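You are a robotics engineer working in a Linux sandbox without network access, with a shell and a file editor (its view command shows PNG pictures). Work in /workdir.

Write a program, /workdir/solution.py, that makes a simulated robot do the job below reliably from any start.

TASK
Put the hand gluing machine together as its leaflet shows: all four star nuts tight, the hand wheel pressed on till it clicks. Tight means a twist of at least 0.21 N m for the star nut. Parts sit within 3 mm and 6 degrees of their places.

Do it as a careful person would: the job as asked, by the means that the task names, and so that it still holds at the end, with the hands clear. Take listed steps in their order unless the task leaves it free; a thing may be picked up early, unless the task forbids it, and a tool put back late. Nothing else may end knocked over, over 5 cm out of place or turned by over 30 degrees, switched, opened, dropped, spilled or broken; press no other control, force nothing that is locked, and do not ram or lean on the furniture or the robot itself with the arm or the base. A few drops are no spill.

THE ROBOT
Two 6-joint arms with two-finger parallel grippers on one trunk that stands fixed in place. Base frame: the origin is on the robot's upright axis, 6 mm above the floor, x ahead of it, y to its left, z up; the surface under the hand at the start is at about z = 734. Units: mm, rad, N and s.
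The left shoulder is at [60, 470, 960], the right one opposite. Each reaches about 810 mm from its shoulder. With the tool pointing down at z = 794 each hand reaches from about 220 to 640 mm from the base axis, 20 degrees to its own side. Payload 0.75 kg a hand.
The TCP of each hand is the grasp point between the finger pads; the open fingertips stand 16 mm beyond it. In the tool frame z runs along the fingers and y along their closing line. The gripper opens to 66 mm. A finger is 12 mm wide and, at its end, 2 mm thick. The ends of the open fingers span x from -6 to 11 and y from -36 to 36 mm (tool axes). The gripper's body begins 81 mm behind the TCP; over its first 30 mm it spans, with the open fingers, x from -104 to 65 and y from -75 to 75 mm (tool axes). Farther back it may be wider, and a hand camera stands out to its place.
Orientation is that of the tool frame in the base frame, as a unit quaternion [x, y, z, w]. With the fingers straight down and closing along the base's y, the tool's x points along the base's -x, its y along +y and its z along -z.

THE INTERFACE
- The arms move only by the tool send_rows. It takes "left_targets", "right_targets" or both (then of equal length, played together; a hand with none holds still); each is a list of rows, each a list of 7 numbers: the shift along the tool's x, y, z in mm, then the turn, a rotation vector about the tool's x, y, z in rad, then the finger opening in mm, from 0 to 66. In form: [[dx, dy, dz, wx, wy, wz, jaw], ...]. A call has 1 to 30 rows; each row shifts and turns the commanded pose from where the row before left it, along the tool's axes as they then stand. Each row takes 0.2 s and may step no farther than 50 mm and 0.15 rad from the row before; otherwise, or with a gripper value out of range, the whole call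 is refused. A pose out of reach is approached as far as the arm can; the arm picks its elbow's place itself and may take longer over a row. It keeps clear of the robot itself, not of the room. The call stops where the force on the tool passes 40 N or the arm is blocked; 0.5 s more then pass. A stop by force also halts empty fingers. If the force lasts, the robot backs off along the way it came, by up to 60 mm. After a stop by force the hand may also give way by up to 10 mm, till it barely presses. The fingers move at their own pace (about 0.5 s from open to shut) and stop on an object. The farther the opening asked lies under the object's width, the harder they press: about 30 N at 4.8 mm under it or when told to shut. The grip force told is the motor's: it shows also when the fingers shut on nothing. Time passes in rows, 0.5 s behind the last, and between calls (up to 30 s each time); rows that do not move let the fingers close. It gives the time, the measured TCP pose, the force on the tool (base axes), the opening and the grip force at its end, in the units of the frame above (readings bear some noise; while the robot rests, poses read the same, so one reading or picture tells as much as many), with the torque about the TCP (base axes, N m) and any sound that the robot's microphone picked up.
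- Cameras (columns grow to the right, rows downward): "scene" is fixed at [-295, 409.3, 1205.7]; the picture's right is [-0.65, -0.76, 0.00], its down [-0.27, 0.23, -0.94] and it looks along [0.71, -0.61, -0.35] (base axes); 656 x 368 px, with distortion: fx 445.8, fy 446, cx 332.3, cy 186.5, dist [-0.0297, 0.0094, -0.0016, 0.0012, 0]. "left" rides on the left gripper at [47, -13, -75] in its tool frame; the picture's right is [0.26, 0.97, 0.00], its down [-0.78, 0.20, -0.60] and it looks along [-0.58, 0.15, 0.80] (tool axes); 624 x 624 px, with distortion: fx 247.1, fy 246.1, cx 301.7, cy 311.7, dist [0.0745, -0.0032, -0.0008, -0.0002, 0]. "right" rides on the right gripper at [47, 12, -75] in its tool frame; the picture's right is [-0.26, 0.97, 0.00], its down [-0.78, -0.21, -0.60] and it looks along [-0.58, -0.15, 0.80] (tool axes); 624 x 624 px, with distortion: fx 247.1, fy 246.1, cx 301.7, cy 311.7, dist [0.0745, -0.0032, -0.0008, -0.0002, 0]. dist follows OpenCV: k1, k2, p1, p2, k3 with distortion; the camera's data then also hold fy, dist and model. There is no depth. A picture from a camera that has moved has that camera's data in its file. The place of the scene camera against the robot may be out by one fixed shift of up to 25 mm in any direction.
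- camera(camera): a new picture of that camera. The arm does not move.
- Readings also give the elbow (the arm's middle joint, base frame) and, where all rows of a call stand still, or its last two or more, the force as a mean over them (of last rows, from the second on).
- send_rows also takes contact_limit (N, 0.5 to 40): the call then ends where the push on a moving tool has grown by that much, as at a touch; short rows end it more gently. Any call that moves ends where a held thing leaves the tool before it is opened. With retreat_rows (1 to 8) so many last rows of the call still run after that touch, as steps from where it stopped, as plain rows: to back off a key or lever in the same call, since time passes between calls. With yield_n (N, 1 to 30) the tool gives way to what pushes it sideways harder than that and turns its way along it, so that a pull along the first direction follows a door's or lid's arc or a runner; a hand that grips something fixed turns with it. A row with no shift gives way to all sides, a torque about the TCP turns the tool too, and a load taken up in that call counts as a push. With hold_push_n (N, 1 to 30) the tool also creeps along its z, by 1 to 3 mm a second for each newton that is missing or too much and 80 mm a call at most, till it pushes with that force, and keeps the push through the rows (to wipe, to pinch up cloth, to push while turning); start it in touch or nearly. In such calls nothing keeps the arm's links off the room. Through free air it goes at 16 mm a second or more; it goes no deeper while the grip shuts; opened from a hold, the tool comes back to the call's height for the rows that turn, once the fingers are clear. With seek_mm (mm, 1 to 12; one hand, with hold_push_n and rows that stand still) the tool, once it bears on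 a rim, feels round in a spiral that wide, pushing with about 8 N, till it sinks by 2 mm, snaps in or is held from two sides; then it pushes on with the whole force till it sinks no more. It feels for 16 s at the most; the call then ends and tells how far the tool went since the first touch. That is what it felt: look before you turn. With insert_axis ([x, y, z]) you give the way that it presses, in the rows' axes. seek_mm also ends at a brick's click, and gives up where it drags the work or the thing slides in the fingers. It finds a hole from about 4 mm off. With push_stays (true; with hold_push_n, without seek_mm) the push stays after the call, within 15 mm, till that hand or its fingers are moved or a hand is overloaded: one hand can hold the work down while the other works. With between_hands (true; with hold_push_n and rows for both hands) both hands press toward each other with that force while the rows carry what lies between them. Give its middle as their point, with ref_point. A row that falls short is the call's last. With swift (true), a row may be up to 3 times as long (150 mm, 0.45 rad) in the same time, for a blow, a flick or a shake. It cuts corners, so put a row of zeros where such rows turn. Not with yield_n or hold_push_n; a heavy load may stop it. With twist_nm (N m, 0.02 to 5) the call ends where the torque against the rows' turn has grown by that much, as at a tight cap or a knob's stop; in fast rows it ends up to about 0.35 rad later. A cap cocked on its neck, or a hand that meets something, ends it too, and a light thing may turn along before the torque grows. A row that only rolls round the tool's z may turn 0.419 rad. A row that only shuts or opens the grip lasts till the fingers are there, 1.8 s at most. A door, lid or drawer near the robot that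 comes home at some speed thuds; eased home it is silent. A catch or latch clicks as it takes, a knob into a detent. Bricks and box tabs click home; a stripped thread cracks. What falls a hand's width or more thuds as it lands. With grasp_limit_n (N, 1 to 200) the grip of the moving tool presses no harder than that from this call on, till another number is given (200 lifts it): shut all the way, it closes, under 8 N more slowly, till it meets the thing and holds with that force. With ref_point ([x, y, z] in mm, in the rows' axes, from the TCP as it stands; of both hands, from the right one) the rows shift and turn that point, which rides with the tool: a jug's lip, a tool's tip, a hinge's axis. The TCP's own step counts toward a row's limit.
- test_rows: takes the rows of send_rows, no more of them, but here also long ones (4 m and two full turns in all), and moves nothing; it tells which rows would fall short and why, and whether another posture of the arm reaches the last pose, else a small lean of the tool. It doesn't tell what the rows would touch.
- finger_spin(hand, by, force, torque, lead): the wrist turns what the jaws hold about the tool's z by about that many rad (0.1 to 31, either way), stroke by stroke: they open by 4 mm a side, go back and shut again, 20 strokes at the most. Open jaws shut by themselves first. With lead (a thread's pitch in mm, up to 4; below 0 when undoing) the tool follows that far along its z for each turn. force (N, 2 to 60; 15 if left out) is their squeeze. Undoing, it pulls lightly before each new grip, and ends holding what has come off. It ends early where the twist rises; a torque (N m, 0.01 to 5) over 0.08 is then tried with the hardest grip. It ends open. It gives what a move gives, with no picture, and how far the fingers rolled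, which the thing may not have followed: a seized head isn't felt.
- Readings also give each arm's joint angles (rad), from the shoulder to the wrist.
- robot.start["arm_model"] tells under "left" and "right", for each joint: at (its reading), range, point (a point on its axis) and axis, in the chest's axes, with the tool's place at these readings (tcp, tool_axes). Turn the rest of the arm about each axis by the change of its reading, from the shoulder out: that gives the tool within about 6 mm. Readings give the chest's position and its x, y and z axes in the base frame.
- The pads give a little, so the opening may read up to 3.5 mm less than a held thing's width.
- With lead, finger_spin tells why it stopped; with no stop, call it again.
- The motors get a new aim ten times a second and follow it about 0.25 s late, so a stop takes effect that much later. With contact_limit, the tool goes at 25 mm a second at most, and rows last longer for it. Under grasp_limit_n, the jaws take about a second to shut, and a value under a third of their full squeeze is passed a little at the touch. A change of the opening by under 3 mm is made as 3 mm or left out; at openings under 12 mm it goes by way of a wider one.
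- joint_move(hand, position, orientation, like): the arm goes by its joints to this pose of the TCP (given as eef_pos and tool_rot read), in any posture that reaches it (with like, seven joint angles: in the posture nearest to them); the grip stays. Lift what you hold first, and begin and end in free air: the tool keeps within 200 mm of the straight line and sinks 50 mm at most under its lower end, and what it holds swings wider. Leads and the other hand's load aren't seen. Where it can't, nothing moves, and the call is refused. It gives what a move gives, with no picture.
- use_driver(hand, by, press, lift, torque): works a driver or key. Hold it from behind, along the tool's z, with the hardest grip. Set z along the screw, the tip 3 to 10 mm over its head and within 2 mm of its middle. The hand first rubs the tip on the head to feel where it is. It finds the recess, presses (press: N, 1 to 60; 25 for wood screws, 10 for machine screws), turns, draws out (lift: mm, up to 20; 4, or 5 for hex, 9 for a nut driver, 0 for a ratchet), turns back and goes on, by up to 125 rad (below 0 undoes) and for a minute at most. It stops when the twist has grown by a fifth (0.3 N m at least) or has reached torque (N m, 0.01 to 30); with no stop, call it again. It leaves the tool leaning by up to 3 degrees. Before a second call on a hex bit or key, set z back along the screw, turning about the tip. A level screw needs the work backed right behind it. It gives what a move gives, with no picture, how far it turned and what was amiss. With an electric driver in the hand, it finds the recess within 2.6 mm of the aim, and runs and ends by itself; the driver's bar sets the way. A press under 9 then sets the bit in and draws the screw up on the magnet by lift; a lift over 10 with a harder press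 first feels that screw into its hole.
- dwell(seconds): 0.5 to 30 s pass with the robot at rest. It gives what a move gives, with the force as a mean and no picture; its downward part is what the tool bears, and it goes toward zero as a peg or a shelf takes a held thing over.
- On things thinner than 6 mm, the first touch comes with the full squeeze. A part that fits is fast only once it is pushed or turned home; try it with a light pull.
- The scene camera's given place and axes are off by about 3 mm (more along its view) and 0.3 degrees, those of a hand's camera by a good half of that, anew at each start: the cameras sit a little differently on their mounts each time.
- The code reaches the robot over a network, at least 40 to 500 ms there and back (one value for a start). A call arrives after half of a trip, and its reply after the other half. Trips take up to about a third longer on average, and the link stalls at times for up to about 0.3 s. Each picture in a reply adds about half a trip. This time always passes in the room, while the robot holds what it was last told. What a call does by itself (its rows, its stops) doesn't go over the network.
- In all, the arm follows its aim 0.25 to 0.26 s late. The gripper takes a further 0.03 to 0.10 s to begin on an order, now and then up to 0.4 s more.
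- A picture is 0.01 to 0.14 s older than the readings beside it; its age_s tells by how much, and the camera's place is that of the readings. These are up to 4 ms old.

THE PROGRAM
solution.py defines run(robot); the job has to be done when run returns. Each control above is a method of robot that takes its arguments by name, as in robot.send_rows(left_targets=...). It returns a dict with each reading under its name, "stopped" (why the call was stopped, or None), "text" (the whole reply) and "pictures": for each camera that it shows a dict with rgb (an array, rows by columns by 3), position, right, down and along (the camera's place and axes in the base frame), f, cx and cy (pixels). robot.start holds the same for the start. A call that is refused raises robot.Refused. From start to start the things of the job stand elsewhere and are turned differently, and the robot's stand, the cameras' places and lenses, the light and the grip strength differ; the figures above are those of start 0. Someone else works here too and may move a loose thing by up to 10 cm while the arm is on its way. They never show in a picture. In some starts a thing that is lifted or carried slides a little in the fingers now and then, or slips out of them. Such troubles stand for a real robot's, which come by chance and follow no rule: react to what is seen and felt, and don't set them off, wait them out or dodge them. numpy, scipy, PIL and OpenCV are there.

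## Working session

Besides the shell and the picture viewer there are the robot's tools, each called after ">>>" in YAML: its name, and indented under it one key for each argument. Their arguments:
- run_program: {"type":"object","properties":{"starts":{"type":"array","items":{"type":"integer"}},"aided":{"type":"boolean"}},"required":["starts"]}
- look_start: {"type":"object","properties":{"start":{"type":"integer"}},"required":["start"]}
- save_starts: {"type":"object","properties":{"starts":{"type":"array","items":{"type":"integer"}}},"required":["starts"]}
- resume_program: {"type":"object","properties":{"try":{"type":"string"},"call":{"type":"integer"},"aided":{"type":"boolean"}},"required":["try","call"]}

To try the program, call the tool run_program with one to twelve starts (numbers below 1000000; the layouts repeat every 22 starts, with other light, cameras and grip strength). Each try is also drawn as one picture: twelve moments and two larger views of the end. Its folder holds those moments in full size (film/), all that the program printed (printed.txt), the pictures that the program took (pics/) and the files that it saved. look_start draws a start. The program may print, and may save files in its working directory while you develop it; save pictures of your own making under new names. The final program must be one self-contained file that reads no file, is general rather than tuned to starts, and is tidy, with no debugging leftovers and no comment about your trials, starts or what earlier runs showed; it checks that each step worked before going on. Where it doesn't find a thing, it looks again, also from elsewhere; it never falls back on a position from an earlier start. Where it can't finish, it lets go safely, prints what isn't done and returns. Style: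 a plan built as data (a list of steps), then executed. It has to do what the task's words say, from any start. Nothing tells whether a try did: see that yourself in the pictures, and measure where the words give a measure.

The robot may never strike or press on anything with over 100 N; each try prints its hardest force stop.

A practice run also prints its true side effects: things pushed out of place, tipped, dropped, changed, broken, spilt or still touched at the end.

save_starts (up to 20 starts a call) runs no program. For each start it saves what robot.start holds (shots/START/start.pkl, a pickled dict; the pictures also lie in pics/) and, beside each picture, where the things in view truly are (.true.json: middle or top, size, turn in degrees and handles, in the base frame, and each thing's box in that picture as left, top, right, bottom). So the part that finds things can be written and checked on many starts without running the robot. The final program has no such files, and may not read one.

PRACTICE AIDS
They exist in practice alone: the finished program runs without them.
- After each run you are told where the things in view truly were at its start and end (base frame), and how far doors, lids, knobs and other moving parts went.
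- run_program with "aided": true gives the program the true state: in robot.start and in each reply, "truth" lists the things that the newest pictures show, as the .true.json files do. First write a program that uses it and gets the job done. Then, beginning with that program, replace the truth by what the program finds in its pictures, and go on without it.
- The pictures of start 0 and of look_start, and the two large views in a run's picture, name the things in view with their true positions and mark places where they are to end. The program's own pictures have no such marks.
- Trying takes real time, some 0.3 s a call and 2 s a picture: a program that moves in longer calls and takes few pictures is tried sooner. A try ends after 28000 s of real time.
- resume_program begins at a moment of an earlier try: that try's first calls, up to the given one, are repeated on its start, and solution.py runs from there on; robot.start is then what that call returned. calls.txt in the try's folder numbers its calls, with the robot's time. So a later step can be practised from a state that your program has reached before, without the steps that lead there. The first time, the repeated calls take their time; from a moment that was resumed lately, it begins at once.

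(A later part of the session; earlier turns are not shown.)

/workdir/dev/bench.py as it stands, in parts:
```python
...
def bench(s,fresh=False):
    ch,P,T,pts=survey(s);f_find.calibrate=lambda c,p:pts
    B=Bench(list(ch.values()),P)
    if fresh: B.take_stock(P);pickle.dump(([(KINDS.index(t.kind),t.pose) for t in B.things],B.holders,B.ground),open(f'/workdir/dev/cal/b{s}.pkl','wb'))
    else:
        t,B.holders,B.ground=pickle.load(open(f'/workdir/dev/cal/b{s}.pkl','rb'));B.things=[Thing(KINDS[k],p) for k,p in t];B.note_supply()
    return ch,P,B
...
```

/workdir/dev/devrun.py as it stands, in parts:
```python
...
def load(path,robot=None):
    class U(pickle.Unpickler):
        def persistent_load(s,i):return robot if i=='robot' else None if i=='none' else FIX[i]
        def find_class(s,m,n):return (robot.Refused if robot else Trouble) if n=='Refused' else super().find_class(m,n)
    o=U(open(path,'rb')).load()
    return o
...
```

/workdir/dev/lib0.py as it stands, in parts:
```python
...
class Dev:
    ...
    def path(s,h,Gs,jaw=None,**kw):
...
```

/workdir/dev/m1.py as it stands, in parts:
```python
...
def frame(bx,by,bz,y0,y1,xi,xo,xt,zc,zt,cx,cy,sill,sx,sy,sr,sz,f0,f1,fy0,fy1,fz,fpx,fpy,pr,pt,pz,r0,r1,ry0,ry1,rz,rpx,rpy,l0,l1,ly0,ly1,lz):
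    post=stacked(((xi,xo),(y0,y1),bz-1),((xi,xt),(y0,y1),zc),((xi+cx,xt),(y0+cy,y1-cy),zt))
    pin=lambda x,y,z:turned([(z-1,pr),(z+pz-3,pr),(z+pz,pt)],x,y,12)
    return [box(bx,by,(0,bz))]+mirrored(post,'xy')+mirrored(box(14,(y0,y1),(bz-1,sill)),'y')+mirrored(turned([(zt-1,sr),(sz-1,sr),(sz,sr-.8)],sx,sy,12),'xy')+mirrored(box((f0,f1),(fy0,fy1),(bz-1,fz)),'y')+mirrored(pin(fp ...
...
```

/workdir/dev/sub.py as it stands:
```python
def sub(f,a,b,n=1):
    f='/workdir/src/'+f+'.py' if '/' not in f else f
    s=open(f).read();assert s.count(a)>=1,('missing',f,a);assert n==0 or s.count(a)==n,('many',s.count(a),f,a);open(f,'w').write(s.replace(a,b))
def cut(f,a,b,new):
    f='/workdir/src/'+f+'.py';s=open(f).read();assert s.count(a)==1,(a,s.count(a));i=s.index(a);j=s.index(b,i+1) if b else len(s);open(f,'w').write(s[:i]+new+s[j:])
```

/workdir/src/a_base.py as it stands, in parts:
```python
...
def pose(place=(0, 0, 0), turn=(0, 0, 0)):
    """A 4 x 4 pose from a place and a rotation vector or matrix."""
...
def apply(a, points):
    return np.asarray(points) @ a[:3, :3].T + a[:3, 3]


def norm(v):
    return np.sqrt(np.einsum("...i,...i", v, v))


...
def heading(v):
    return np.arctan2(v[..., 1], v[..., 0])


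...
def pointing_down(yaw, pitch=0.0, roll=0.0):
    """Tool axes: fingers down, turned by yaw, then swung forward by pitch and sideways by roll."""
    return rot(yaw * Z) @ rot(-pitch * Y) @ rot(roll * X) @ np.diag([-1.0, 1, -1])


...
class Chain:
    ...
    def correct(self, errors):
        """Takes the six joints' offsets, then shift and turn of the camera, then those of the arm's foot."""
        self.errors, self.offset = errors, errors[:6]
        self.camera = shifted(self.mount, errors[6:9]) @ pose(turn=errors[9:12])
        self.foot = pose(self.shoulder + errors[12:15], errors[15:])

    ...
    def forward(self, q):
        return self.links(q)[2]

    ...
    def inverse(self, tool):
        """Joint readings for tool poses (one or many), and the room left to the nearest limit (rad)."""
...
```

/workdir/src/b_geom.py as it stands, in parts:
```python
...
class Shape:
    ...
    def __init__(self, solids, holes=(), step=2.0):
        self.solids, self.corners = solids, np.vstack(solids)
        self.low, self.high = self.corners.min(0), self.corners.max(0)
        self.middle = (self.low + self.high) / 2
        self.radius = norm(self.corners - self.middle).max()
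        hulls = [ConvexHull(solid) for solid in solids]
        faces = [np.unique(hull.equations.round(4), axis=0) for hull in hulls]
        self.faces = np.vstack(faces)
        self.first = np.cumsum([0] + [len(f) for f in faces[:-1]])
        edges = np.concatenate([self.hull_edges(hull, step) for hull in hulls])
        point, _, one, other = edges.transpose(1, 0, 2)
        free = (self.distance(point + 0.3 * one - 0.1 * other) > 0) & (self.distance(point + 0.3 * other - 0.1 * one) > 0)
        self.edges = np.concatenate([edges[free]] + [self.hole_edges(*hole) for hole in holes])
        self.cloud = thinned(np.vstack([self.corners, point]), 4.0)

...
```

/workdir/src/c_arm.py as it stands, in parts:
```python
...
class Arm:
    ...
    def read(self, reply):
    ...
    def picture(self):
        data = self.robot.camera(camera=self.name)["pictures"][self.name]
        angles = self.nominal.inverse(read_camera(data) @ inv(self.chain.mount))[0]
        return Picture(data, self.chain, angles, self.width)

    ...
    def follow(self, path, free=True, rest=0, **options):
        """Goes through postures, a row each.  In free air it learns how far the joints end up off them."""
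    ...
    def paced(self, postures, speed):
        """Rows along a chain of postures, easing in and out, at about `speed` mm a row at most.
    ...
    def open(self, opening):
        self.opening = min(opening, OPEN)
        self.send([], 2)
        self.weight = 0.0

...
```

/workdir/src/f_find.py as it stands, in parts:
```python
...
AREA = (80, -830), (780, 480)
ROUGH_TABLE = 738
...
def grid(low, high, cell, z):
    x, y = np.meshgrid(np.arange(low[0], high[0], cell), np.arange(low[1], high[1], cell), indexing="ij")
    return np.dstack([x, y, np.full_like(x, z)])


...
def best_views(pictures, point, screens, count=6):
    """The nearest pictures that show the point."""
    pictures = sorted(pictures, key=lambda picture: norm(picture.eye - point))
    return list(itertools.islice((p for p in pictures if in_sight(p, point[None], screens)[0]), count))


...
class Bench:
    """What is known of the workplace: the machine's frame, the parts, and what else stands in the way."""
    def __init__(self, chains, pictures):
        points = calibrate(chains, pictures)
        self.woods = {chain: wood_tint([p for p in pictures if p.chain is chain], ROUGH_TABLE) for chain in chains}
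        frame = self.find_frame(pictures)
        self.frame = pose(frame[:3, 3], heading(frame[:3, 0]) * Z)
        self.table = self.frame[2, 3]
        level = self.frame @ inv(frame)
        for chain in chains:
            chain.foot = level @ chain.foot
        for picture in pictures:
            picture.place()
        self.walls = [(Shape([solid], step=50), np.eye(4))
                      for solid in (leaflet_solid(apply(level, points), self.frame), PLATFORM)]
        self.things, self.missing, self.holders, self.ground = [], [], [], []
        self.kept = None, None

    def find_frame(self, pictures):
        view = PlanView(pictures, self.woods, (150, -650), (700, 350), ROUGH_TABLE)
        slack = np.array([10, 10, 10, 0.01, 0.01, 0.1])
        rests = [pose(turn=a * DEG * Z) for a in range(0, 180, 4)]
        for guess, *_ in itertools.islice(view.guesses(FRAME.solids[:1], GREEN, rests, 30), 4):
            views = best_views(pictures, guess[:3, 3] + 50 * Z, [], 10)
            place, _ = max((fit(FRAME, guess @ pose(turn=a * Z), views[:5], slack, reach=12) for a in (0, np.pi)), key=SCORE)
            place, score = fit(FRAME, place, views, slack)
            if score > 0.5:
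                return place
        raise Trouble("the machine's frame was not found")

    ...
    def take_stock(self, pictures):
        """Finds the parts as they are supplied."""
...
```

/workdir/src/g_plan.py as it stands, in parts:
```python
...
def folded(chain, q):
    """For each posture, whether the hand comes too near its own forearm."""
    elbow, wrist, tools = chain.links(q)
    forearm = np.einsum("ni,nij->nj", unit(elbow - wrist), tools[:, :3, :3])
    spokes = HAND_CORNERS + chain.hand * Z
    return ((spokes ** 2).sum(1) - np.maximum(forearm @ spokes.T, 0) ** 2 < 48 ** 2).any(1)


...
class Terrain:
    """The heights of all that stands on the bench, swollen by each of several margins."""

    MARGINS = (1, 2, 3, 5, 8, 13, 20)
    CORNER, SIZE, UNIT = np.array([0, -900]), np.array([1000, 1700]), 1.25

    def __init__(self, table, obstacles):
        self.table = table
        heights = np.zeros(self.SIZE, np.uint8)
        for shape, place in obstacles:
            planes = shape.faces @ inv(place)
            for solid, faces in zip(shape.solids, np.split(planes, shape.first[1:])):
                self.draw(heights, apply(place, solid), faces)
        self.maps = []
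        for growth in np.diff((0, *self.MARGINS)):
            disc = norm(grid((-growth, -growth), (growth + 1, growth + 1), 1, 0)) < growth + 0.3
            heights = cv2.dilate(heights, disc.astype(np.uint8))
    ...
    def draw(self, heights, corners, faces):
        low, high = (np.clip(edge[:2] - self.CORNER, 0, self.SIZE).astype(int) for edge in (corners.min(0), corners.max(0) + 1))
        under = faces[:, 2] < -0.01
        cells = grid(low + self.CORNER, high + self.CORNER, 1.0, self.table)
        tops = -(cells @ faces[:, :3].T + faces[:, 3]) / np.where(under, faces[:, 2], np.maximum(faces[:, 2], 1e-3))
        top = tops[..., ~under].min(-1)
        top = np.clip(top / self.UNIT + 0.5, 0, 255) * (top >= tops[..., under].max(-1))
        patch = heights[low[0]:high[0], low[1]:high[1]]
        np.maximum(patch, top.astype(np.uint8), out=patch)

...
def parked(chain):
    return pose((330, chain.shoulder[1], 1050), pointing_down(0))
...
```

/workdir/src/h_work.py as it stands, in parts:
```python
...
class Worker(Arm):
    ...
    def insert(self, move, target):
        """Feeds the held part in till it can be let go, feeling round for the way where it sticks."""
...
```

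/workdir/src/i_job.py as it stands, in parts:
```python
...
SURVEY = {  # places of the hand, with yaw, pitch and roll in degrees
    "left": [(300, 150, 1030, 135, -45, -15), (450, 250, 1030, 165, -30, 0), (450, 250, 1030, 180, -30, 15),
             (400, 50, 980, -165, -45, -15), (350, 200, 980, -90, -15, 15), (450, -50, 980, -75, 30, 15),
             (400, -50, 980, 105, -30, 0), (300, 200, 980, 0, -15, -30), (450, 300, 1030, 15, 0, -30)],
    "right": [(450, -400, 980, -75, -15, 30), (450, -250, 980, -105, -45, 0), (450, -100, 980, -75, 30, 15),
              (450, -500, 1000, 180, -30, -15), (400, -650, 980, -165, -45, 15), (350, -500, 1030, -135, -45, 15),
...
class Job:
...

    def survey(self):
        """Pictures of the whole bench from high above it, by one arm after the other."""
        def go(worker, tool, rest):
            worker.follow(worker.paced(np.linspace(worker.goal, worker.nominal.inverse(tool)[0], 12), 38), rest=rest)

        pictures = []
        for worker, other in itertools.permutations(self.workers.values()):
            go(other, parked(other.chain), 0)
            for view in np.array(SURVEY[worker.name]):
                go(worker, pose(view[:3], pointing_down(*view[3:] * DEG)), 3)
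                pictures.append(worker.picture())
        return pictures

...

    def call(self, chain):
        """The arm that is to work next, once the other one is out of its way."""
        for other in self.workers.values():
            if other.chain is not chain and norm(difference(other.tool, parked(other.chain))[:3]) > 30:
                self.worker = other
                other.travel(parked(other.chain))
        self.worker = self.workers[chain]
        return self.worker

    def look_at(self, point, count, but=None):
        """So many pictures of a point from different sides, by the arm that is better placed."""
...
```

```bash
cd /workdir; cat > /tmp/e.py <<'E'
import json,glob,os,pickle,numpy as np,collections
L=collections.defaultdict(list)
for s in sorted(map(int,os.listdir('/workdir/shots'))):
    th={}
    for f in glob.glob(f'/workdir/shots/{s}/pics/*.true.json'):
        for t in json.load(open(f))['things']:
            th[(t['name'],tuple(t.get('centre',t.get('top',[0,0,0]))))]=t
    c=np.array([k[1] for k in th])
    tr=[(k[1],t['yaw']) for k,t in th.items() if 'comb' in k[0]][0]
    L[s%22].append((s,tr,c.min(0),c.max(0)))
for l in sorted(L):
    print(l,' | '.join(f"{s}: x{a[0]:.0f}..{b[0]:.0f} y{a[1]:.0f}..{b[1]:.0f} {tr[1]:.0f}" for s,tr,a,b in L[l]))
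E
python /tmp/e.py; ls runs/*27* ; ls runs/027*/ | head -30
```

```text
0 0: x253..572 y-542..192 -29 | 22: x253..572 y-542..192 -29 | 44: x253..572 y-542..192 -29 | 110: x299..618 y-595..138 -29 | 132: x253..572 y-542..192 -29 | 154: x299..618 y-596..138 -29 | 176: x253..572 y-542..192 -29 | 198: x299..618 y-595..138 -29
1 1: x298..629 y-395..323 8 | 23: x298..629 y-395..322 8 | 111: x298..629 y-395..322 8 | 133: x257..588 y-452..265 8 | 155: x298..629 y-395..323 8 | 177: x257..588 y-452..265 8 | 199: x298..629 y-395..322 8
2 2: x271..578 y-591..123 -6 | 112: x272..579 y-691..23 -6 | 134: x272..579 y-691..23 -6 | 156: x272..579 y-691..23 -6 | 178: x271..578 y-591..123 -6 | 200: x272..579 y-691..23 -6
3 3: x255..612 y-486..241 0 | 113: x255..612 y-486..241 0 | 135: x246..603 y-535..192 0 | 157: x255..612 y-486..241 0 | 179: x255..612 y-486..241 0 | 201: x255..612 y-486..241 0
4 4: x300..636 y-537..135 -13 | 48: x205..541 y-1028..-356 -13 | 114: x300..636 y-537..135 -13 | 136: x205..541 y-1028..-356 -13 | 158: x300..636 y-537..135 -13 | 180: x205..541 y-1028..-356 -13 | 202: x205..541 y-1028..-356 -13
5 5: x268..618 y-553..208 -1 | 115: x268..618 y-553..208 -1 | 137: x268..618 y-553..208 -1 | 159: x268..618 y-553..208 -1 | 181: x268..618 y-553..208 -1 | 203: x268..618 y-553..208 -1
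6 6: x300..624 y-462..309 13 | 116: x300..624 y-462..309 13 | 138: x300..624 y-462..309 13 | 160: x300..624 y-462..309 13 | 182: x300..624 y-462..309 13 | 204: x300..624 y-462..309 13
7 7: x242..557 y-459..251 4 | 117: x292..606 y-453..258 4 | 139: x242..557 y-459..251 4 | 161: x242..557 y-459..252 4 | 183: x304..618 y-552..158 4 | 205: x304..618 y-552..158 4
8 8: x296..631 y-577..155 2 | 118: x284..618 y-776..-45 2 | 140: x296..631 y-577..155 2 | 162: x296..631 y-577..155 2 | 184: x296..631 y-577..155 2 | 206: x296..631 y-577..155 2
9 9: x246..597 y-534..143 10 | 119: x246..597 y-534..143 10 | 141: x246..597 y-534..143 10 | 163: x246..597 y-534..143 10 | 185: x246..597 y-534..143 10 | 207: x246..597 y-534..143 10
10 10: x241..561 y-704..28 -5 | 120: x241..561 y-704..28 -5 | 142: x241..561 y-704..28 -5 | 164: x241..561 y-704..28 -5 | 186: x241..561 y-704..29 -5 | 208: x241..561 y-704..29 -5
11 11: x262..574 y-548..159 6 | 121: x314..625 y-500..208 6 | 143: x262..574 y-548..159 6 | 165: x262..574 y-548..159 6 | 187: x262..574 y-548..159 6 | 209: x314..626 y-500..208 6
12 12: x229..592 y-419..253 4 | 100: x225..592 y-419..253 4 | 122: x267..631 y-360..313 5 | 144: x225..592 y-419..253 4 | 166: x229..592 y-419..253 4 | 188: x268..631 y-360..312 4 | 210: x229..592 y-419..253 4
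13 13: x253..653 y-376..279 -23 | 101: x253..653 y-376..279 -23 | 123: x260..660 y-426..229 -23 | 145: x253..653 y-376..279 -23 | 167: x253..653 y-376..279 -23 | 189: x253..653 y-376..279 -23 | 211: x253..653 y-376..279 -23
14 14: x315..603 y-629..106 -12 | 102: x315..603 y-629..106 -12 | 124: x332..619 y-530..205 -12 | 146: x315..603 y-629..106 -12 | 168: x332..619 y-530..205 -12 | 190: x315..603 y-629..106 -12 | 212: x315..603 y-629..106 -12
15 15: x288..646 y-581..99 -5 | 103: x236..594 y-432..248 -5 | 125: x288..646 y-581..99 -5 | 147: x288..646 y-581..99 -5 | 169: x238..596 y-532..148 -5 | 191: x238..596 y-532..148 -5 | 213: x238..596 y-532..148 -5
16 16: x284..628 y-552..135 16 | 104: x284..628 y-552..135 16 | 126: x284..628 y-552..135 16 | 148: x284..628 y-552..135 16 | 170: x284..628 y-552..135 16 | 192: x284..628 y-552..135 16 | 214: x284..628 y-552..135 16
17 17: x246..587 y-589..116 -24 | 105: x246..587 y-589..116 -24 | 127: x246..587 y-589..115 -24 | 149: x246..587 y-589..115 -24 | 171: x246..587 y-589..115 -24 | 193: x246..587 y-589..116 -24 | 215: x235..576 y-942..-238 -24
18 18: x145..582 y-595..41 -23 | 106: x255..605 y-319..379 22 | 128: x255..605 y-319..379 22 | 150: x145..582 y-595..41 -23 | 172: x255..605 y-319..379 22 | 194: x255..605 y-319..379 22 | 216: x145..582 y-595..41 -23
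19 19: x272..565 y-493..188 14 | 107: x272..565 y-493..188 14 | 129: x272..565 y-493..188 14 | 151: x272..565 y-493..188 14 | 173: x272..565 y-493..188 14 | 195: x272..565 y-493..188 14 | 217: x272..565 y-693..-12 14
20 20: x293..625 y-564..127 3 | 108: x293..625 y-565..127 3 | 130: x293..625 y-565..127 3 | 152: x293..625 y-564..127 3 | 174: x258..625 y-564..127 3 | 196: x293..625 y-565..127 3 | 218: x293..625 y-564..127 3
21 21: x317..678 y-636..26 2 | 109: x288..649 y-438..224 2 | 131: x288..649 y-438..224 2 | 153: x288..649 y-438..224 2 | 175: x317..678 y-636..26 2 | 197: x273..634 y-339..322 2
runs/026_start27:
calls.txt
dbg
film
film.png
log.txt
pics
pk
printed.txt
rec.pkl
snap
solution.py

runs/027_start44:
calls.txt
dbg
film
film.png
log.txt
pics
pk
printed.txt
rec.pkl
snap
solution.py

runs/027_start45:
calls.txt
dbg
film
film.png
log.txt
pics
pk
printed.txt
rec.pkl
snap
solution.py

runs/027_start47:
calls.txt
dbg
film
film.png
log.txt
pics
pk
printed.txt
rec.pkl
snap
solution.py

runs/027_start48:
calls.txt
dbg
film
film.png
log.txt
pics
pk
printed.txt
rec.pkl
snap
solution.py

runs/027_start49:
calls.txt
dbg
film
film.png
log.txt
pics
pk
printed.txt
rec.pkl
snap
solution.py

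runs/027_start54:
calls.txt
dbg
film
film.png
log.txt
pics
pk
printed.txt
rec.pkl
snap
solution.py

runs/027_start55:
calls.txt
dbg
film
film.png
log.txt
pics
pk
printed.txt
rec.pkl
snap
solution.py

runs/027_start56:
calls.txt
dbg
film
film.png
log.txt
pics
pk
printed.txt
rec.pkl
snap
solution.py

runs/027_start57:
calls.txt
dbg
film
film.png
log.txt
pics
pk
printed.txt
rec.pkl
snap
solution.py

runs/027_start59:
calls.txt
dbg
film
film.png
log.txt
pics
pk
printed.txt
rec.pkl
snap
solution.py

runs/027_start60:
calls.txt
dbg
film
film.png
log.txt
pics
pk
printed.txt
rec.pkl
snap
solution.py

runs/027_start63:
calls.txt
dbg
film
film.png
log.txt
pics
pk
printed.txt
rec.pkl
snap
solution.py
runs/027_start44/:
calls.txt
dbg
film
film.png
log.txt
pics
pk
printed.txt
rec.pkl
snap
solution.py

runs/027_start45/:
calls.txt
dbg
film
film.png
log.txt
pics
pk
printed.txt
rec.pkl
snap
solution.py

runs/027_start47/:
calls.txt
dbg
film
```

```bash
cd /workdir; cat dev/an.py dev/t16.py dev/stub.py; ls runs/027_start48/pics | head -40; tail -5 runs/027_start48/printed.txt
```

```text
from devrun import *
from view import *
def recs(run,start='*'):
    f=open(rundir(run,start)+'/rec.pkl','rb');out={}
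    while True:
        try: r=pickle.load(f);out[r[3]]=r[:3]
        except Exception: return out
def job(run,start,n):
    ns=sorted(int(os.path.basename(f)[:-4]) for f in glob.glob(rundir(run,start)+'/snap/*'));m=max([x for x in ns if x<=n] or ns[:1])
    J=load(rundir(run,start)+'/snap/%d.pkl'%m)[0];J.bench.kept=None,None;J.w={w.name:w for w in J.workers.values()};return J
def nearest(J,w,reply,k=3):
    w.read(reply);B=J.bench;out=[]
    for i,s in enumerate(finger_solids(w.width)+BODY):
        P=surface([s],2.5)
        for j,(sh,pl) in enumerate(B.screens()+B.holders):
            L=apply(inv(pl)@w.tool,P);d=sh.distance(L);out.append((d.min(),i,j,P[d.argmin()],L[d.argmin()]))
    for o in sorted(out,key=lambda o:o[0])[:k]:print('d %.1f hand solid %d obstacle %d'%o[:3],'tool pt',o[3],'obst pt',o[4])
def inframe(run,start,ns,J):
    "pictures whose poses are given in the machine frame's axes"
    P=[]
    for n in ns:
        p=getpic(run,start,n,J);F,sc=fit(FRAME,J.bench.frame,[p],np.array([3,3,3,.005,.005,.005]),screens=J.bench.screens()[1:])
        p.pose=inv(F)@p.pose;p.tool=inv(F)@p.tool;p.eye=p.pose[:3,3];P.append(p)
    return P
# dry run of the planner on cached benches
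from bench import *
from i_job import *
import i_job
for s in eval(sys.argv[1]):
    ch,P,B=bench(s);t0=time.time();out=[];J=Job.__new__(Job);J.workers={c:h for h,c in ch.items()};J.bench=B;J.rng=np.random.default_rng(0);J.failed=[]
    Q={c:c.inverse(parked(c))[0] for c in ch.values()};tr=0
    for i,st in enumerate(PLAN):
        J.steps=PLAN[i:]
        if not B.loose(st.kind):continue
        nm=lambda k:k.name.split()[-1][:3];o=nm(st.kind)+':'
        for _ in range(8):
            m=J.choose(st);fin=m.step;k=m.thing.kind
            if not np.isfinite(m.cost):o+='X';break
            o+=('('+nm(k)+')')*(k is not st.kind)+'%.0f%s'%(m.cost,J.workers[m.chain][0])+('v%d'%m.drop if m.drop and k not in(BLOCK,PAD,NUT,WHEEL) else '')+'~'*m.grasp.rough;g=m.grasp.tools;w=m.grasp.widths;c=m.chain;t=time.time()
            if m.grasp.rough and len(sys.argv)>2:print('   rough',nm(k),'w',w,'hc %.1f'%m.grasp.handicaps,'line',g[:3,1],'z',g[:3,2],'mid',apply(inv(g),k.shape.middle),'room',B.terrain(m.thing).arm_clearance(c,c.inverse((m.origin@g)[None])[0],hand_points(min(w+11,66))))
            try:
                pts=hand_points(min(w+14,69));q=c.inverse(shifted(m.origin@g,40*Z))[0];route(c,B.terrain(),Q[c],q,pts)
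                pts=np.vstack([hand_points(w+3),apply(inv(g),thinned(k.shape.cloud,8))]);q2=c.inverse(c.leaning(shifted(m.target@g,B.frame[:3,:3]@(np.array(st.way)*st.start+st.aside*X) if fin else 35*Z)))[0];route(c,B.terrain(m.thing),q,q2,pts);Q[c]=q2
            except Trouble:
                o+='!route';f=sys.exc_info()[2].tb_next.tb_frame.f_locals
                if len(sys.argv)>2:print(k.name,f['start'],f['goal'],[[int(x[1]) for x in f['ladder'](f[k])] for k in('start','goal')],[f['margin'](f[k][None]) for k in('start','goal')],folded(c,np.array([f['start'],f['goal']])))
            tr+=time.time()-t;m.thing.pose=m.target
            if fin and st.drive:
                d=min((drives(c,B,m.thing,st) for c in ch.values()),key=COST);o+='/%.0f%s'%(d.cost,J.workers[d.chain][0])+'!'*int(d.cost>4.5)
            if fin:m.thing.fitted=True;break
            o+='>'
        if m.cost>4.5 or '>' in o or '!' in o:out.append(o)
    print(s,'%.0fs(%.0f)'%(time.time()-t0,tr),' '.join(out),flush=True)
import sys; sys.path[:0]=['/workdir/dev']
from devrun import *
import i_job
def run(robot):
    def hook(step):
        D.job=i_job.HOOK[0];snap(step)
    i_job.HOOK[1]=hook
    i_job.run(setup(robot))
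000_left.json
000_left.png
000_right.json
000_right.png
000_scene.json
000_scene.png
005_left.json
005_left.png
007_left.json
007_left.png
010_left.json
010_left.png
012_left.json
012_left.png
015_left.json
015_left.png
017_left.json
017_left.png
020_left.json
020_left.png
022_left.json
022_left.png
025_left.json
025_left.png
029_right.json
029_right.png
031_right.json
031_right.png
034_right.json
034_right.png
036_right.json
036_right.png
039_right.json
039_right.png
041_right.json
041_right.png
044_right.json
044_right.png
047_right.json
047_right.png
Not done: star nut tight on the rear right stud
Not done: star nut tight on the front right stud
Not done: stripper comb on the rear pins
Not done: feed plate on the front pins
Not done: hand wheel clicked onto the shaft
```

View /workdir/runs/027_start48/film.png

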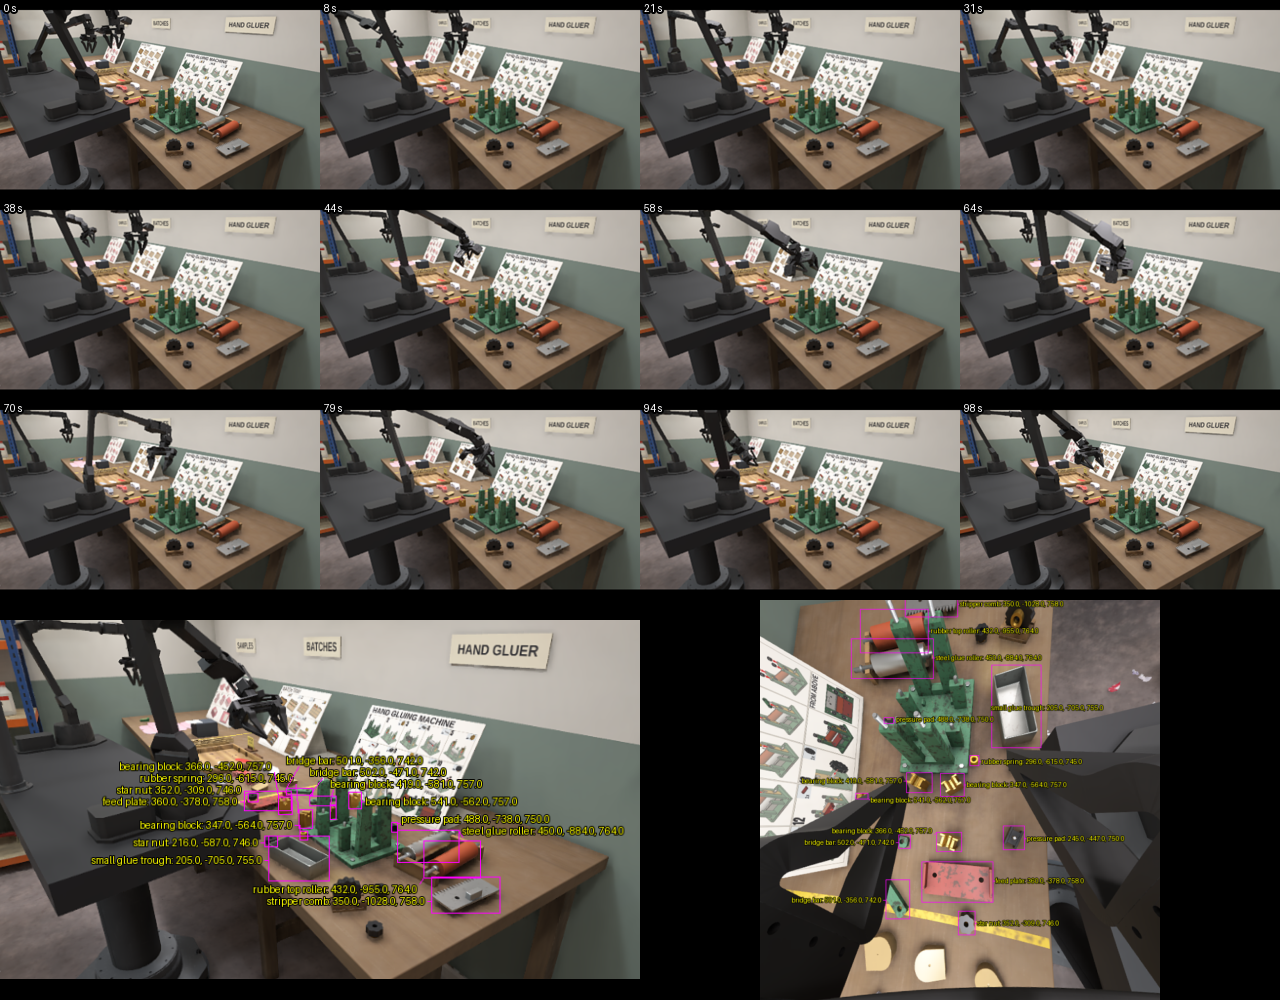

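```bash
cd /workdir/dev; cat bench.py devrun.py; cat > /tmp/e.py <<'E'
from bench import *
from i_job import *
for s in range(22):
    ch,P,B=bench(s)
    d=np.array([t.middle for t in B.things])-B.frame[:3,3]
    print(s,B.frame[:2,3],round(heading(B.frame[:3,0])/DEG),d.min(0)[:2],d.max(0)[:2],norm(d).max(),len(B.things))
E
OMP_NUM_THREADS=1 PYTHONPATH=.:$PYTHONPATH python /tmp/e.py
```

```text
from surv import *
from view import *
import f_find,pickle
from f_find import *
cv2.setNumThreads(1)
def bench(s,fresh=False):
    ch,P,T,pts=survey(s);f_find.calibrate=lambda c,p:pts
    B=Bench(list(ch.values()),P)
    if fresh: B.take_stock(P);pickle.dump(([(KINDS.index(t.kind),t.pose) for t in B.things],B.holders,B.ground),open(f'/workdir/dev/cal/b{s}.pkl','wb'))
    else:
        t,B.holders,B.ground=pickle.load(open(f'/workdir/dev/cal/b{s}.pkl','rb'));B.things=[Thing(KINDS[k],p) for k,p in t];B.note_supply()
    return ch,P,B
if __name__=='__main__':
    for s in eval(sys.argv[1]):
        L=[];f_find.log=lambda *a:L.append(a);t=time.time();ch,P,B=bench(s,True)
        print(s,'%.0fs'%(time.time()-t),[k.name for k in KINDS if B.missing(k)],' '.join(k.name.split()[-1][:3]+':'+','.join(l[3][2:] for l in L if l[1]==k.name) for k in KINDS),'steel yaw %d'%next((heading(t.pose[:3,0])/DEG for t in B.things if t.kind is STEEL),999))
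"""development wrapper: logging, overlays, snapshots"""
import sys,os,pickle,time,glob,traceback;sys.path[:0]=['/workdir/dev','/workdir/src']
from i_job import *
import i_job,h_work,f_find
from view import draw
cv2.setNumThreads(1)
try:
    import ctypes
    for l in glob.glob(os.path.dirname(np.__file__)+'/../numpy.libs/*openblas*'): ctypes.CDLL(l).scipy_openblas_set_num_threads64_(1)
except Exception as e: print(e)
np.set_printoptions(suppress=True,precision=1,linewidth=200)
class Count:
    def __init__(s,robot,n=0): s._r=robot;s.start=robot.start;s.Refused=robot.Refused;s.n=n;s.f=open('rec.pkl','wb');s.truth=None
    def __getattr__(s,name):
        if name.startswith('__'): raise AttributeError(name)
        def call(**kw):
            r=getattr(s._r,name)(**kw);s.n+=1;s.truth=r.get('truth') or s.truth
            pickle.dump((name,kw,{k:v for k,v in r.items() if k!='pictures'},s.n),s.f);s.f.flush();return r
        return call
FIX=[*KINDS,*PLAN,FRAME,*[k.shape for k in KINDS]]
def dump(obj,path):
    class P(pickle.Pickler):
        def persistent_id(s,o):
            if isinstance(o,Count):return 'robot'
            if isinstance(o,Terrain):return 'none'
            for i,f in enumerate(FIX):
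                if o is f:return i
    P(open(path,'wb')).dump(obj)
def load(path,robot=None):
    class U(pickle.Unpickler):
        def persistent_load(s,i):return robot if i=='robot' else None if i=='none' else FIX[i]
        def find_class(s,m,n):return (robot.Refused if robot else Trouble) if n=='Refused' else super().find_class(m,n)
    o=U(open(path,'rb')).load()
    return o
def rundir(run,start='*'):return glob.glob(f'/workdir/runs/{int(run):03d}_*start{start}')[0]
class D:robot=None;job=None
def setup(robot,n=0):
    D.robot=robot=Count(robot,n);LOG[0]=True;os.makedirs('dbg',exist_ok=True);os.makedirs('snap',exist_ok=True);os.makedirs('pk',exist_ok=True)
    f=open('log.txt','w');import a_base
    a_base.print=lambda *a,**k:print('%4d'%robot.n,*a,file=f,flush=True)
    def sh(label,p,things,score):
        c=things[-1] if label=='frame' and things[-1][0] is not FRAME else things[0]
        cv2.imwrite('dbg/%04d_%s.jpg'%(robot.n,label),draw(p,things,center=apply(c[1],c[0].middle),half=min(c[0].radius*1.2+(25 if label=='frame' else 8),110),n=420,label='%d %s %.2f'%(robot.n,label,score)))
    SHOW[:]=[sh];old=Arm.picture
    def pic(s):
        p=old(s);p.id=robot.n;pickle.dump((s.name,p.angles,p.opening,p.focal,p.middle,p.dist),open('pk/%d'%p.id,'wb'));return p
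    Arm.picture=pic
    return robot
def snap(*extra):
    dump((D.job,extra),'snap/%d.pkl'%D.robot.n);log('SNAP')
def resume(robot,run,start,n):
    robot=setup(robot,n);D.job,extra=load(rundir(run,start)+'/snap/%d.pkl'%n,robot);D.job.bench.kept=None,None
    return D.job,extra
def getpic(run,start,n,job):
    d=rundir(run,start);name,angles,opening,f,m,dist=pickle.load(open(d+'/pk/%d'%n,'rb'))
    ids=sorted(int(f) for f in os.listdir(d+'/pk'));fs=sorted(glob.glob(d+'/pics/*.png'),key=lambda f:int(os.path.basename(f).split('_')[0]))
    rgb=cv2.imread(fs[ids.index(n)-len(ids)])[...,::-1]
    p=Picture(dict(rgb=rgb,f=f[0],fy=f[1],cx=m[0],cy=m[1],dist=dist),next(w.chain for w in job.workers.values() if w.name==name),angles,opening);p.id=n;return p
0 [ 426.4 -211.3] -4 [-196.7 -328.7] [147.1 405.1] 415.10067712779045 20
1 [520.2 -54.3] 10 [-218.8 -340.3] [111.9 376.6] 394.6816688835041 20
2 [ 430.8 -251.3] 1 [-183.4 -338.3] [150.4 376. ] 394.08365247905164 20
3 [ 444.  -153.5] -10 [-190.  -325.3] [171.2 403.5] 403.7527522732175 20
4 [ 468.7 -221.9] -11 [-224.6 -316.6] [170.3 403.5] 403.9960171652035 20
5 [ 431.9 -204.3] 0 [-161.  -349.9] [189.  411.6] 452.95603871780264 20
6 [ 470.1 -123.9] 2 [-166.9 -342.4] [160.6 427.1] 456.35503574478986 20
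7 [ 415.3 -149.5] 7 [-168.5 -310.9] [146.3 400.1] 402.84711313176405 20
8 [ 455.9 -239.6] -3 [-203.5 -336.1] [177.5 395.9] 395.9176890948788 20
9 [ 407.8 -194. ] -7 [-201.8 -345.2] [184.4 330.9] 376.0390338655805 20
10 [ 430.2 -369.7] 0 [-190.7 -349.6] [123.3 393. ] 393.82927937651993 20
11 [ 398.9 -250.1] -2 [-188.1 -302.8] [178.5 406.4] 431.4127075217993 20
12 [ 454.  -103.5] 12 [-229.3 -331.3] [138.6 357. ] 420.9236407583639 20
13 [501.3 -85.2] 8 [-250.  -285.8] [154.7 369. ] 412.09515896382874 20
14 [ 444.9 -304.2] -10 [-210.8 -328.3] [163.  405.8] 405.84323877854825 20
15 [ 483.8 -246.3] 1 [-195.1 -334.7] [163.5 345.8] 360.25418292867545 20
16 [ 479.  -231.4] 7 [-197.5 -347.3] [147.5 366.4] 398.27048254543143 20
17 [ 408.9 -236.8] -10 [-161.8 -347.1] [179.8 357.2] 359.75245384670217 20
18 [ 335.3 -315.6] -36 [-106.1 -255. ] [250.4 357.4] 369.0838397564806 17
19 [ 409.8 -175.1] 0 [-182.9 -318.3] [154.4 365.3] 379.7428140737767 20
20 [ 437.9 -246.7] 3 [-173.3 -319.4] [194.6 372. ] 419.8247668244573 20
21 [ 501.6 -321.9] 8 [-223.6 -337.5] [179.2 339.9] 380.7434293247413 20
```

```bash
cd /workdir/dev; cat surv.py sub.py; grep -n "AREA\|Terrain(" ../src/*.py; cat > /tmp/e.py <<'E'
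from bench import *
from i_job import *
for s in (0,1,6,10,13,14,18,21):
    ch,P,B=bench(s)
    sp=grid(B.frame[:2,3]+(-130,-330),B.frame[:2,3]+(100,400),180,B.table+20)
    print(s,B.frame[:2,3],[[sum(norm(p.eye-x)<430 for p in best_views(P,x,[],30)) for x in r] for r in sp].__repr__().replace('np.int64',''))
E
OMP_NUM_THREADS=1 PYTHONPATH=.:$PYTHONPATH python /tmp/e.py
```

```text
import sys,glob,time;sys.path[:0]=['/workdir/src']
from d_calib import *
from rec import *
from mont import mont
np.set_printoptions(suppress=True,precision=1,linewidth=220)
def raw(s):
    R=records(11 if s in(2,18) else 12 if s<11 else 13,s);st=R[0][2]
    ch={h:Chain(st,h) for h in('left','right')};P=[];T={}
    for n,k,r,t in R:
        if n=='camera':
            h=k['camera'];c=ch[h];d=r['pictures'][h];P.append(Picture(d,c,c.inverse(read_camera(d)@inv(c.mount))[0],66));P[-1].id=len(P)-1;P[-1].read=last
            for x in r['truth']:T[tuple(x['centre'])]=x
        else:last=r
    return ch,P,list(T.values())
def survey(s):
    ch,P,T=raw(s);e,pts=pickle.load(open(f'/workdir/dev/cal/{s}.pkl','rb'))
    for c,x in zip(ch.values(),e):c.correct(x)
    for p in P:p.place()
    return ch,P,T,pts
if __name__=='__main__':
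    m=np.r_[[1e3]*6,1,1,1,[1e3]*3,1,1,1,[1e3]*3]
    for s in eval(sys.argv[1]):
        ch,P,T=raw(s);t=time.time();pts=calibrate(list(ch.values()),P)
        pickle.dump(([c.errors for c in ch.values()],pts),open(f'/workdir/dev/cal/{s}.pkl','wb'))
        n,med,cnt=calibrate.info
        print(s,'%.0fs'%(time.time()-t),n,'%.2f'%med,np.sort(cnt)[:4],' '.join('%.1f'%v for v in ch['left'].errors*m),'|',' '.join('%.1f'%v for v in ch['right'].errors*m))
def sub(f,a,b,n=1):
    f='/workdir/src/'+f+'.py' if '/' not in f else f
    s=open(f).read();assert s.count(a)>=1,('missing',f,a);assert n==0 or s.count(a)==n,('many',s.count(a),f,a);open(f,'w').write(s.replace(a,b))
def cut(f,a,b,new):
    f='/workdir/src/'+f+'.py';s=open(f).read();assert s.count(a)==1,(a,s.count(a));i=s.index(a);j=s.index(b,i+1) if b else len(s);open(f,'w').write(s[:i]+new+s[j:])
../src/f_find.py:5:AREA = (80, -830), (780, 480)
../src/f_find.py:210:            self.kept = state, Terrain(self.table, obstacles)
../src/f_find.py:216:        return Terrain(self.table, [(FRAME, self.frame), *self.walls, *self.holders, *parts])
../src/f_find.py:270:        view = PlanView(pictures, self.woods, *AREA, self.table)
../src/g_plan.py:323:    spots = grid(*AREA, 12.0, bench.table).reshape(-1, 3)
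0 [ 426.4 -211.3] [[(6), (5), (5), (6), (6)], [(6), (6), (7), (4), (8)]]
1 [520.2 -54.3] [[(6), (8), (9), (9), (4)], [(3), (5), (4), (6), (4)]]
6 [ 470.1 -123.9] [[(8), (10), (7), (8), (6)], [(7), (8), (5), (8), (5)]]
10 [ 430.2 -369.7] [[(7), (5), (8), (5), (7)], [(6), (6), (8), (6), (6)]]
13 [501.3 -85.2] [[(7), (9), (9), (9), (5)], [(3), (6), (6), (6), (5)]]
14 [ 444.9 -304.2] [[(6), (8), (9), (5), (7)], [(7), (8), (9), (5), (9)]]
18 [ 335.3 -315.6] [[(5), (2), (2), (4), (4)], [(6), (8), (11), (7), (9)]]
21 [ 501.6 -321.9] [[(6), (8), (11), (7), (9)], [(6), (6), (7), (6), (4)]]
```

```bash
cd /workdir/dev; cp -r ../src ../old/src_c10; cat > /tmp/e.py <<'E'
from sub import *
sub('f_find','AREA = (80, -830), (780, 480)\n','')
sub('f_find','''        self.table = self.frame[2, 3]
''','''        x, y, self.table = self.frame[:3, 3]
        self.area = (80, y - 600), (x + 330, y + 650)
        self.spots = grid((x - 130, y - 380), (x + 100, y + 500), 210, self.table + 20).reshape(-1, 3)
''')
sub('f_find','(150, -650), (700, 350), ROUGH_TABLE','(150, -1050), (700, 1050), ROUGH_TABLE')
sub('f_find','rests, 30), 4):','rests, 30), 6):')
sub('f_find','Terrain(self.table, ','Terrain(self.frame, ',2)
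sub('f_find','*AREA','*self.area')
sub('g_plan','*AREA','*bench.area')
sub('g_plan','''    CORNER, SIZE, UNIT = np.array([0, -900]), np.array([1000, 1700]), 1.25

    def __init__(self, table, obstacles):
        self.table = table
''','''    SIZE, UNIT = np.array([1000, 1600]), 1.25

    def __init__(self, frame, obstacles):
        self.table, self.corner = frame[2, 3], np.array([0, round(frame[1, 3]) - 750])
''')
sub('g_plan','self.CORNER','self.corner',0)
sub('g_plan','The heights of all that stands on the bench, swollen','The heights of all that stands round the machine, swollen')
cut('i_job','    def survey(self):','    def call(self','''    def survey(self, outward):
        """Pictures of the whole bench from high above it, by one arm after the other."""
        def go(worker, posture, rest):
            worker.follow(worker.paced(np.linspace(worker.goal, posture, 12), 38), rest=rest)

        pictures = []
        for worker, other in itertools.permutations(self.workers.values()):
            go(other, other.nominal.inverse(parked(other.chain))[0], 0)
            aside = outward * np.sign(worker.chain.shoulder[1]) * Y
            for view in np.array(SURVEY[worker.name]):
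                posture, room = worker.nominal.inverse(pose(view[:3] + aside, pointing_down(*view[3:] * DEG)))
                if room > -0.05:
                    go(worker, posture, 3)
                    pictures.append(worker.picture())
        return pictures

    def prepare(self):
        """Calibrates the arms and finds the machine and its parts, looking again where too little was seen."""
        pictures = self.survey(0)
        try:
            bench = Bench(list(self.workers), pictures)
        except self.mishaps:
            pictures += self.survey(150)
            bench = Bench(list(self.workers), pictures)
        for worker in self.workers.values():
            self.bench = worker.bench = bench
            worker.read(worker.reply)
        for spot in bench.spots:
            if sum(norm(picture.eye - spot) < 440 for picture in best_views(pictures, spot, [])) < 3:
                pictures += self.look_at(spot, 4)
        bench.take_stock(pictures)

''')
E
python - <<'E'
import sys;sys.path.insert(0,'/workdir/dev');exec(open('/tmp/e.py').read())
E
cat > /tmp/e.py <<'E'
from bench import *
from i_job import *
for s in range(22):
    ch,P,B=bench(s)
    print(s,B.frame[:2,3],[int(sum(norm(p.eye-x)<440 for p in best_views(P,x,[]))) for x in B.spots])
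for h,c in ch.items():
    c.correct(np.zeros(18))
    for o in (0,150):
        T=np.array([pose(v[:3]+o*np.sign(c.shoulder[1])*Y,pointing_down(*v[3:]*DEG)) for v in np.array(SURVEY[h])])
        q,r=c.inverse(T);print(h,o,r*100,folded(c,q)*1)
        q=np.vstack([c.inverse(parked(c))[0],q[r>-.05]]);Q=np.vstack([np.linspace(a,b,20) for a,b in zip(q,q[1:])]);pts=np.vstack([apply(t,HAND_CORNERS) for t in c.forward(Q)]);print(pts.min(0),pts.max(0),folded(c,Q).any())
E
OMP_NUM_THREADS=1 PYTHONPATH=.:$PYTHONPATH python /tmp/e.py
```

```text
0 [ 426.4 -211.3] [6, 6, 5, 6, 5, 6, 6, 6, 6, 6]
1 [520.2 -54.3] [6, 6, 6, 6, 1, 4, 5, 4, 6, 2]
2 [ 430.8 -251.3] [6, 6, 6, 6, 6, 6, 6, 6, 4, 6]
3 [ 444.  -153.5] [6, 6, 5, 6, 6, 6, 5, 5, 6, 5]
4 [ 468.7 -221.9] [6, 6, 6, 6, 6, 6, 5, 6, 6, 6]
5 [ 431.9 -204.3] [6, 6, 4, 6, 5, 6, 6, 6, 6, 6]
6 [ 470.1 -123.9] [6, 6, 6, 6, 2, 6, 6, 4, 6, 4]
7 [ 415.3 -149.5] [5, 6, 4, 6, 5, 6, 6, 6, 6, 4]
8 [ 455.9 -239.6] [6, 6, 6, 6, 6, 6, 6, 6, 5, 6]
9 [ 407.8 -194. ] [6, 6, 5, 6, 5, 6, 6, 6, 6, 6]
10 [ 430.2 -369.7] [5, 6, 6, 5, 6, 2, 6, 6, 5, 6]
11 [ 398.9 -250.1] [6, 6, 5, 6, 6, 6, 6, 6, 6, 6]
12 [ 454.  -103.5] [6, 6, 6, 6, 3, 6, 6, 4, 6, 3]
13 [501.3 -85.2] [6, 6, 6, 6, 3, 5, 5, 5, 6, 3]
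14 [ 444.9 -304.2] [6, 6, 6, 6, 6, 6, 6, 6, 3, 6]
15 [ 483.8 -246.3] [6, 6, 6, 6, 6, 6, 5, 5, 3, 6]
16 [ 479.  -231.4] [6, 6, 6, 6, 6, 6, 5, 6, 4, 6]
17 [ 408.9 -236.8] [6, 6, 4, 5, 6, 6, 6, 6, 6, 6]
18 [ 335.3 -315.6] [5, 4, 3, 5, 4, 6, 6, 6, 6, 6]
19 [ 409.8 -175.1] [6, 6, 5, 6, 5, 5, 6, 6, 6, 5]
20 [ 437.9 -246.7] [6, 6, 6, 6, 5, 6, 6, 6, 4, 6]
21 [ 501.6 -321.9] [6, 6, 6, 6, 6, 4, 6, 6, 6, 6]
left 0 [62.7 17.6 22.4 29.7 75.2 30.4 20.  93.5 93. ] [0 0 0 0 0 0 0 0 0]
[ 150.8 -109.3  952.1] [ 552.3  545.  1187. ] False
left 150 [17.3 -8.9 -7.6 76.7 92.8 57.7 53.7 70.7 72.9] [0 0 0 0 0 0 0 0 0]
[147.7  40.7 951.6] [ 552.3  563.7 1187.1] False
right 0 [63.8 78.6 22.4 37.2 40.2 62.9 61.2 39.7 58.1 14.  44.3 20.9 48.5 56.7 62.9] [0 0 0 0 0 0 0 0 0 0 0 0 0 0 0]
[  84.  -790.1  931.2] [ 576.    28.8 1187. ] False
right 150 [ 88.6  89.5  75.3  72.9  66.6  87.8  38.   40.1  45.2 -20.3  75.4  11.5  54.2  36.8  69.4] [0 0 0 0 0 0 0 0 0 0 0 0 0 0 0]
[  81.5 -937.8  919.5] [ 547.2 -121.2 1187. ] False
```

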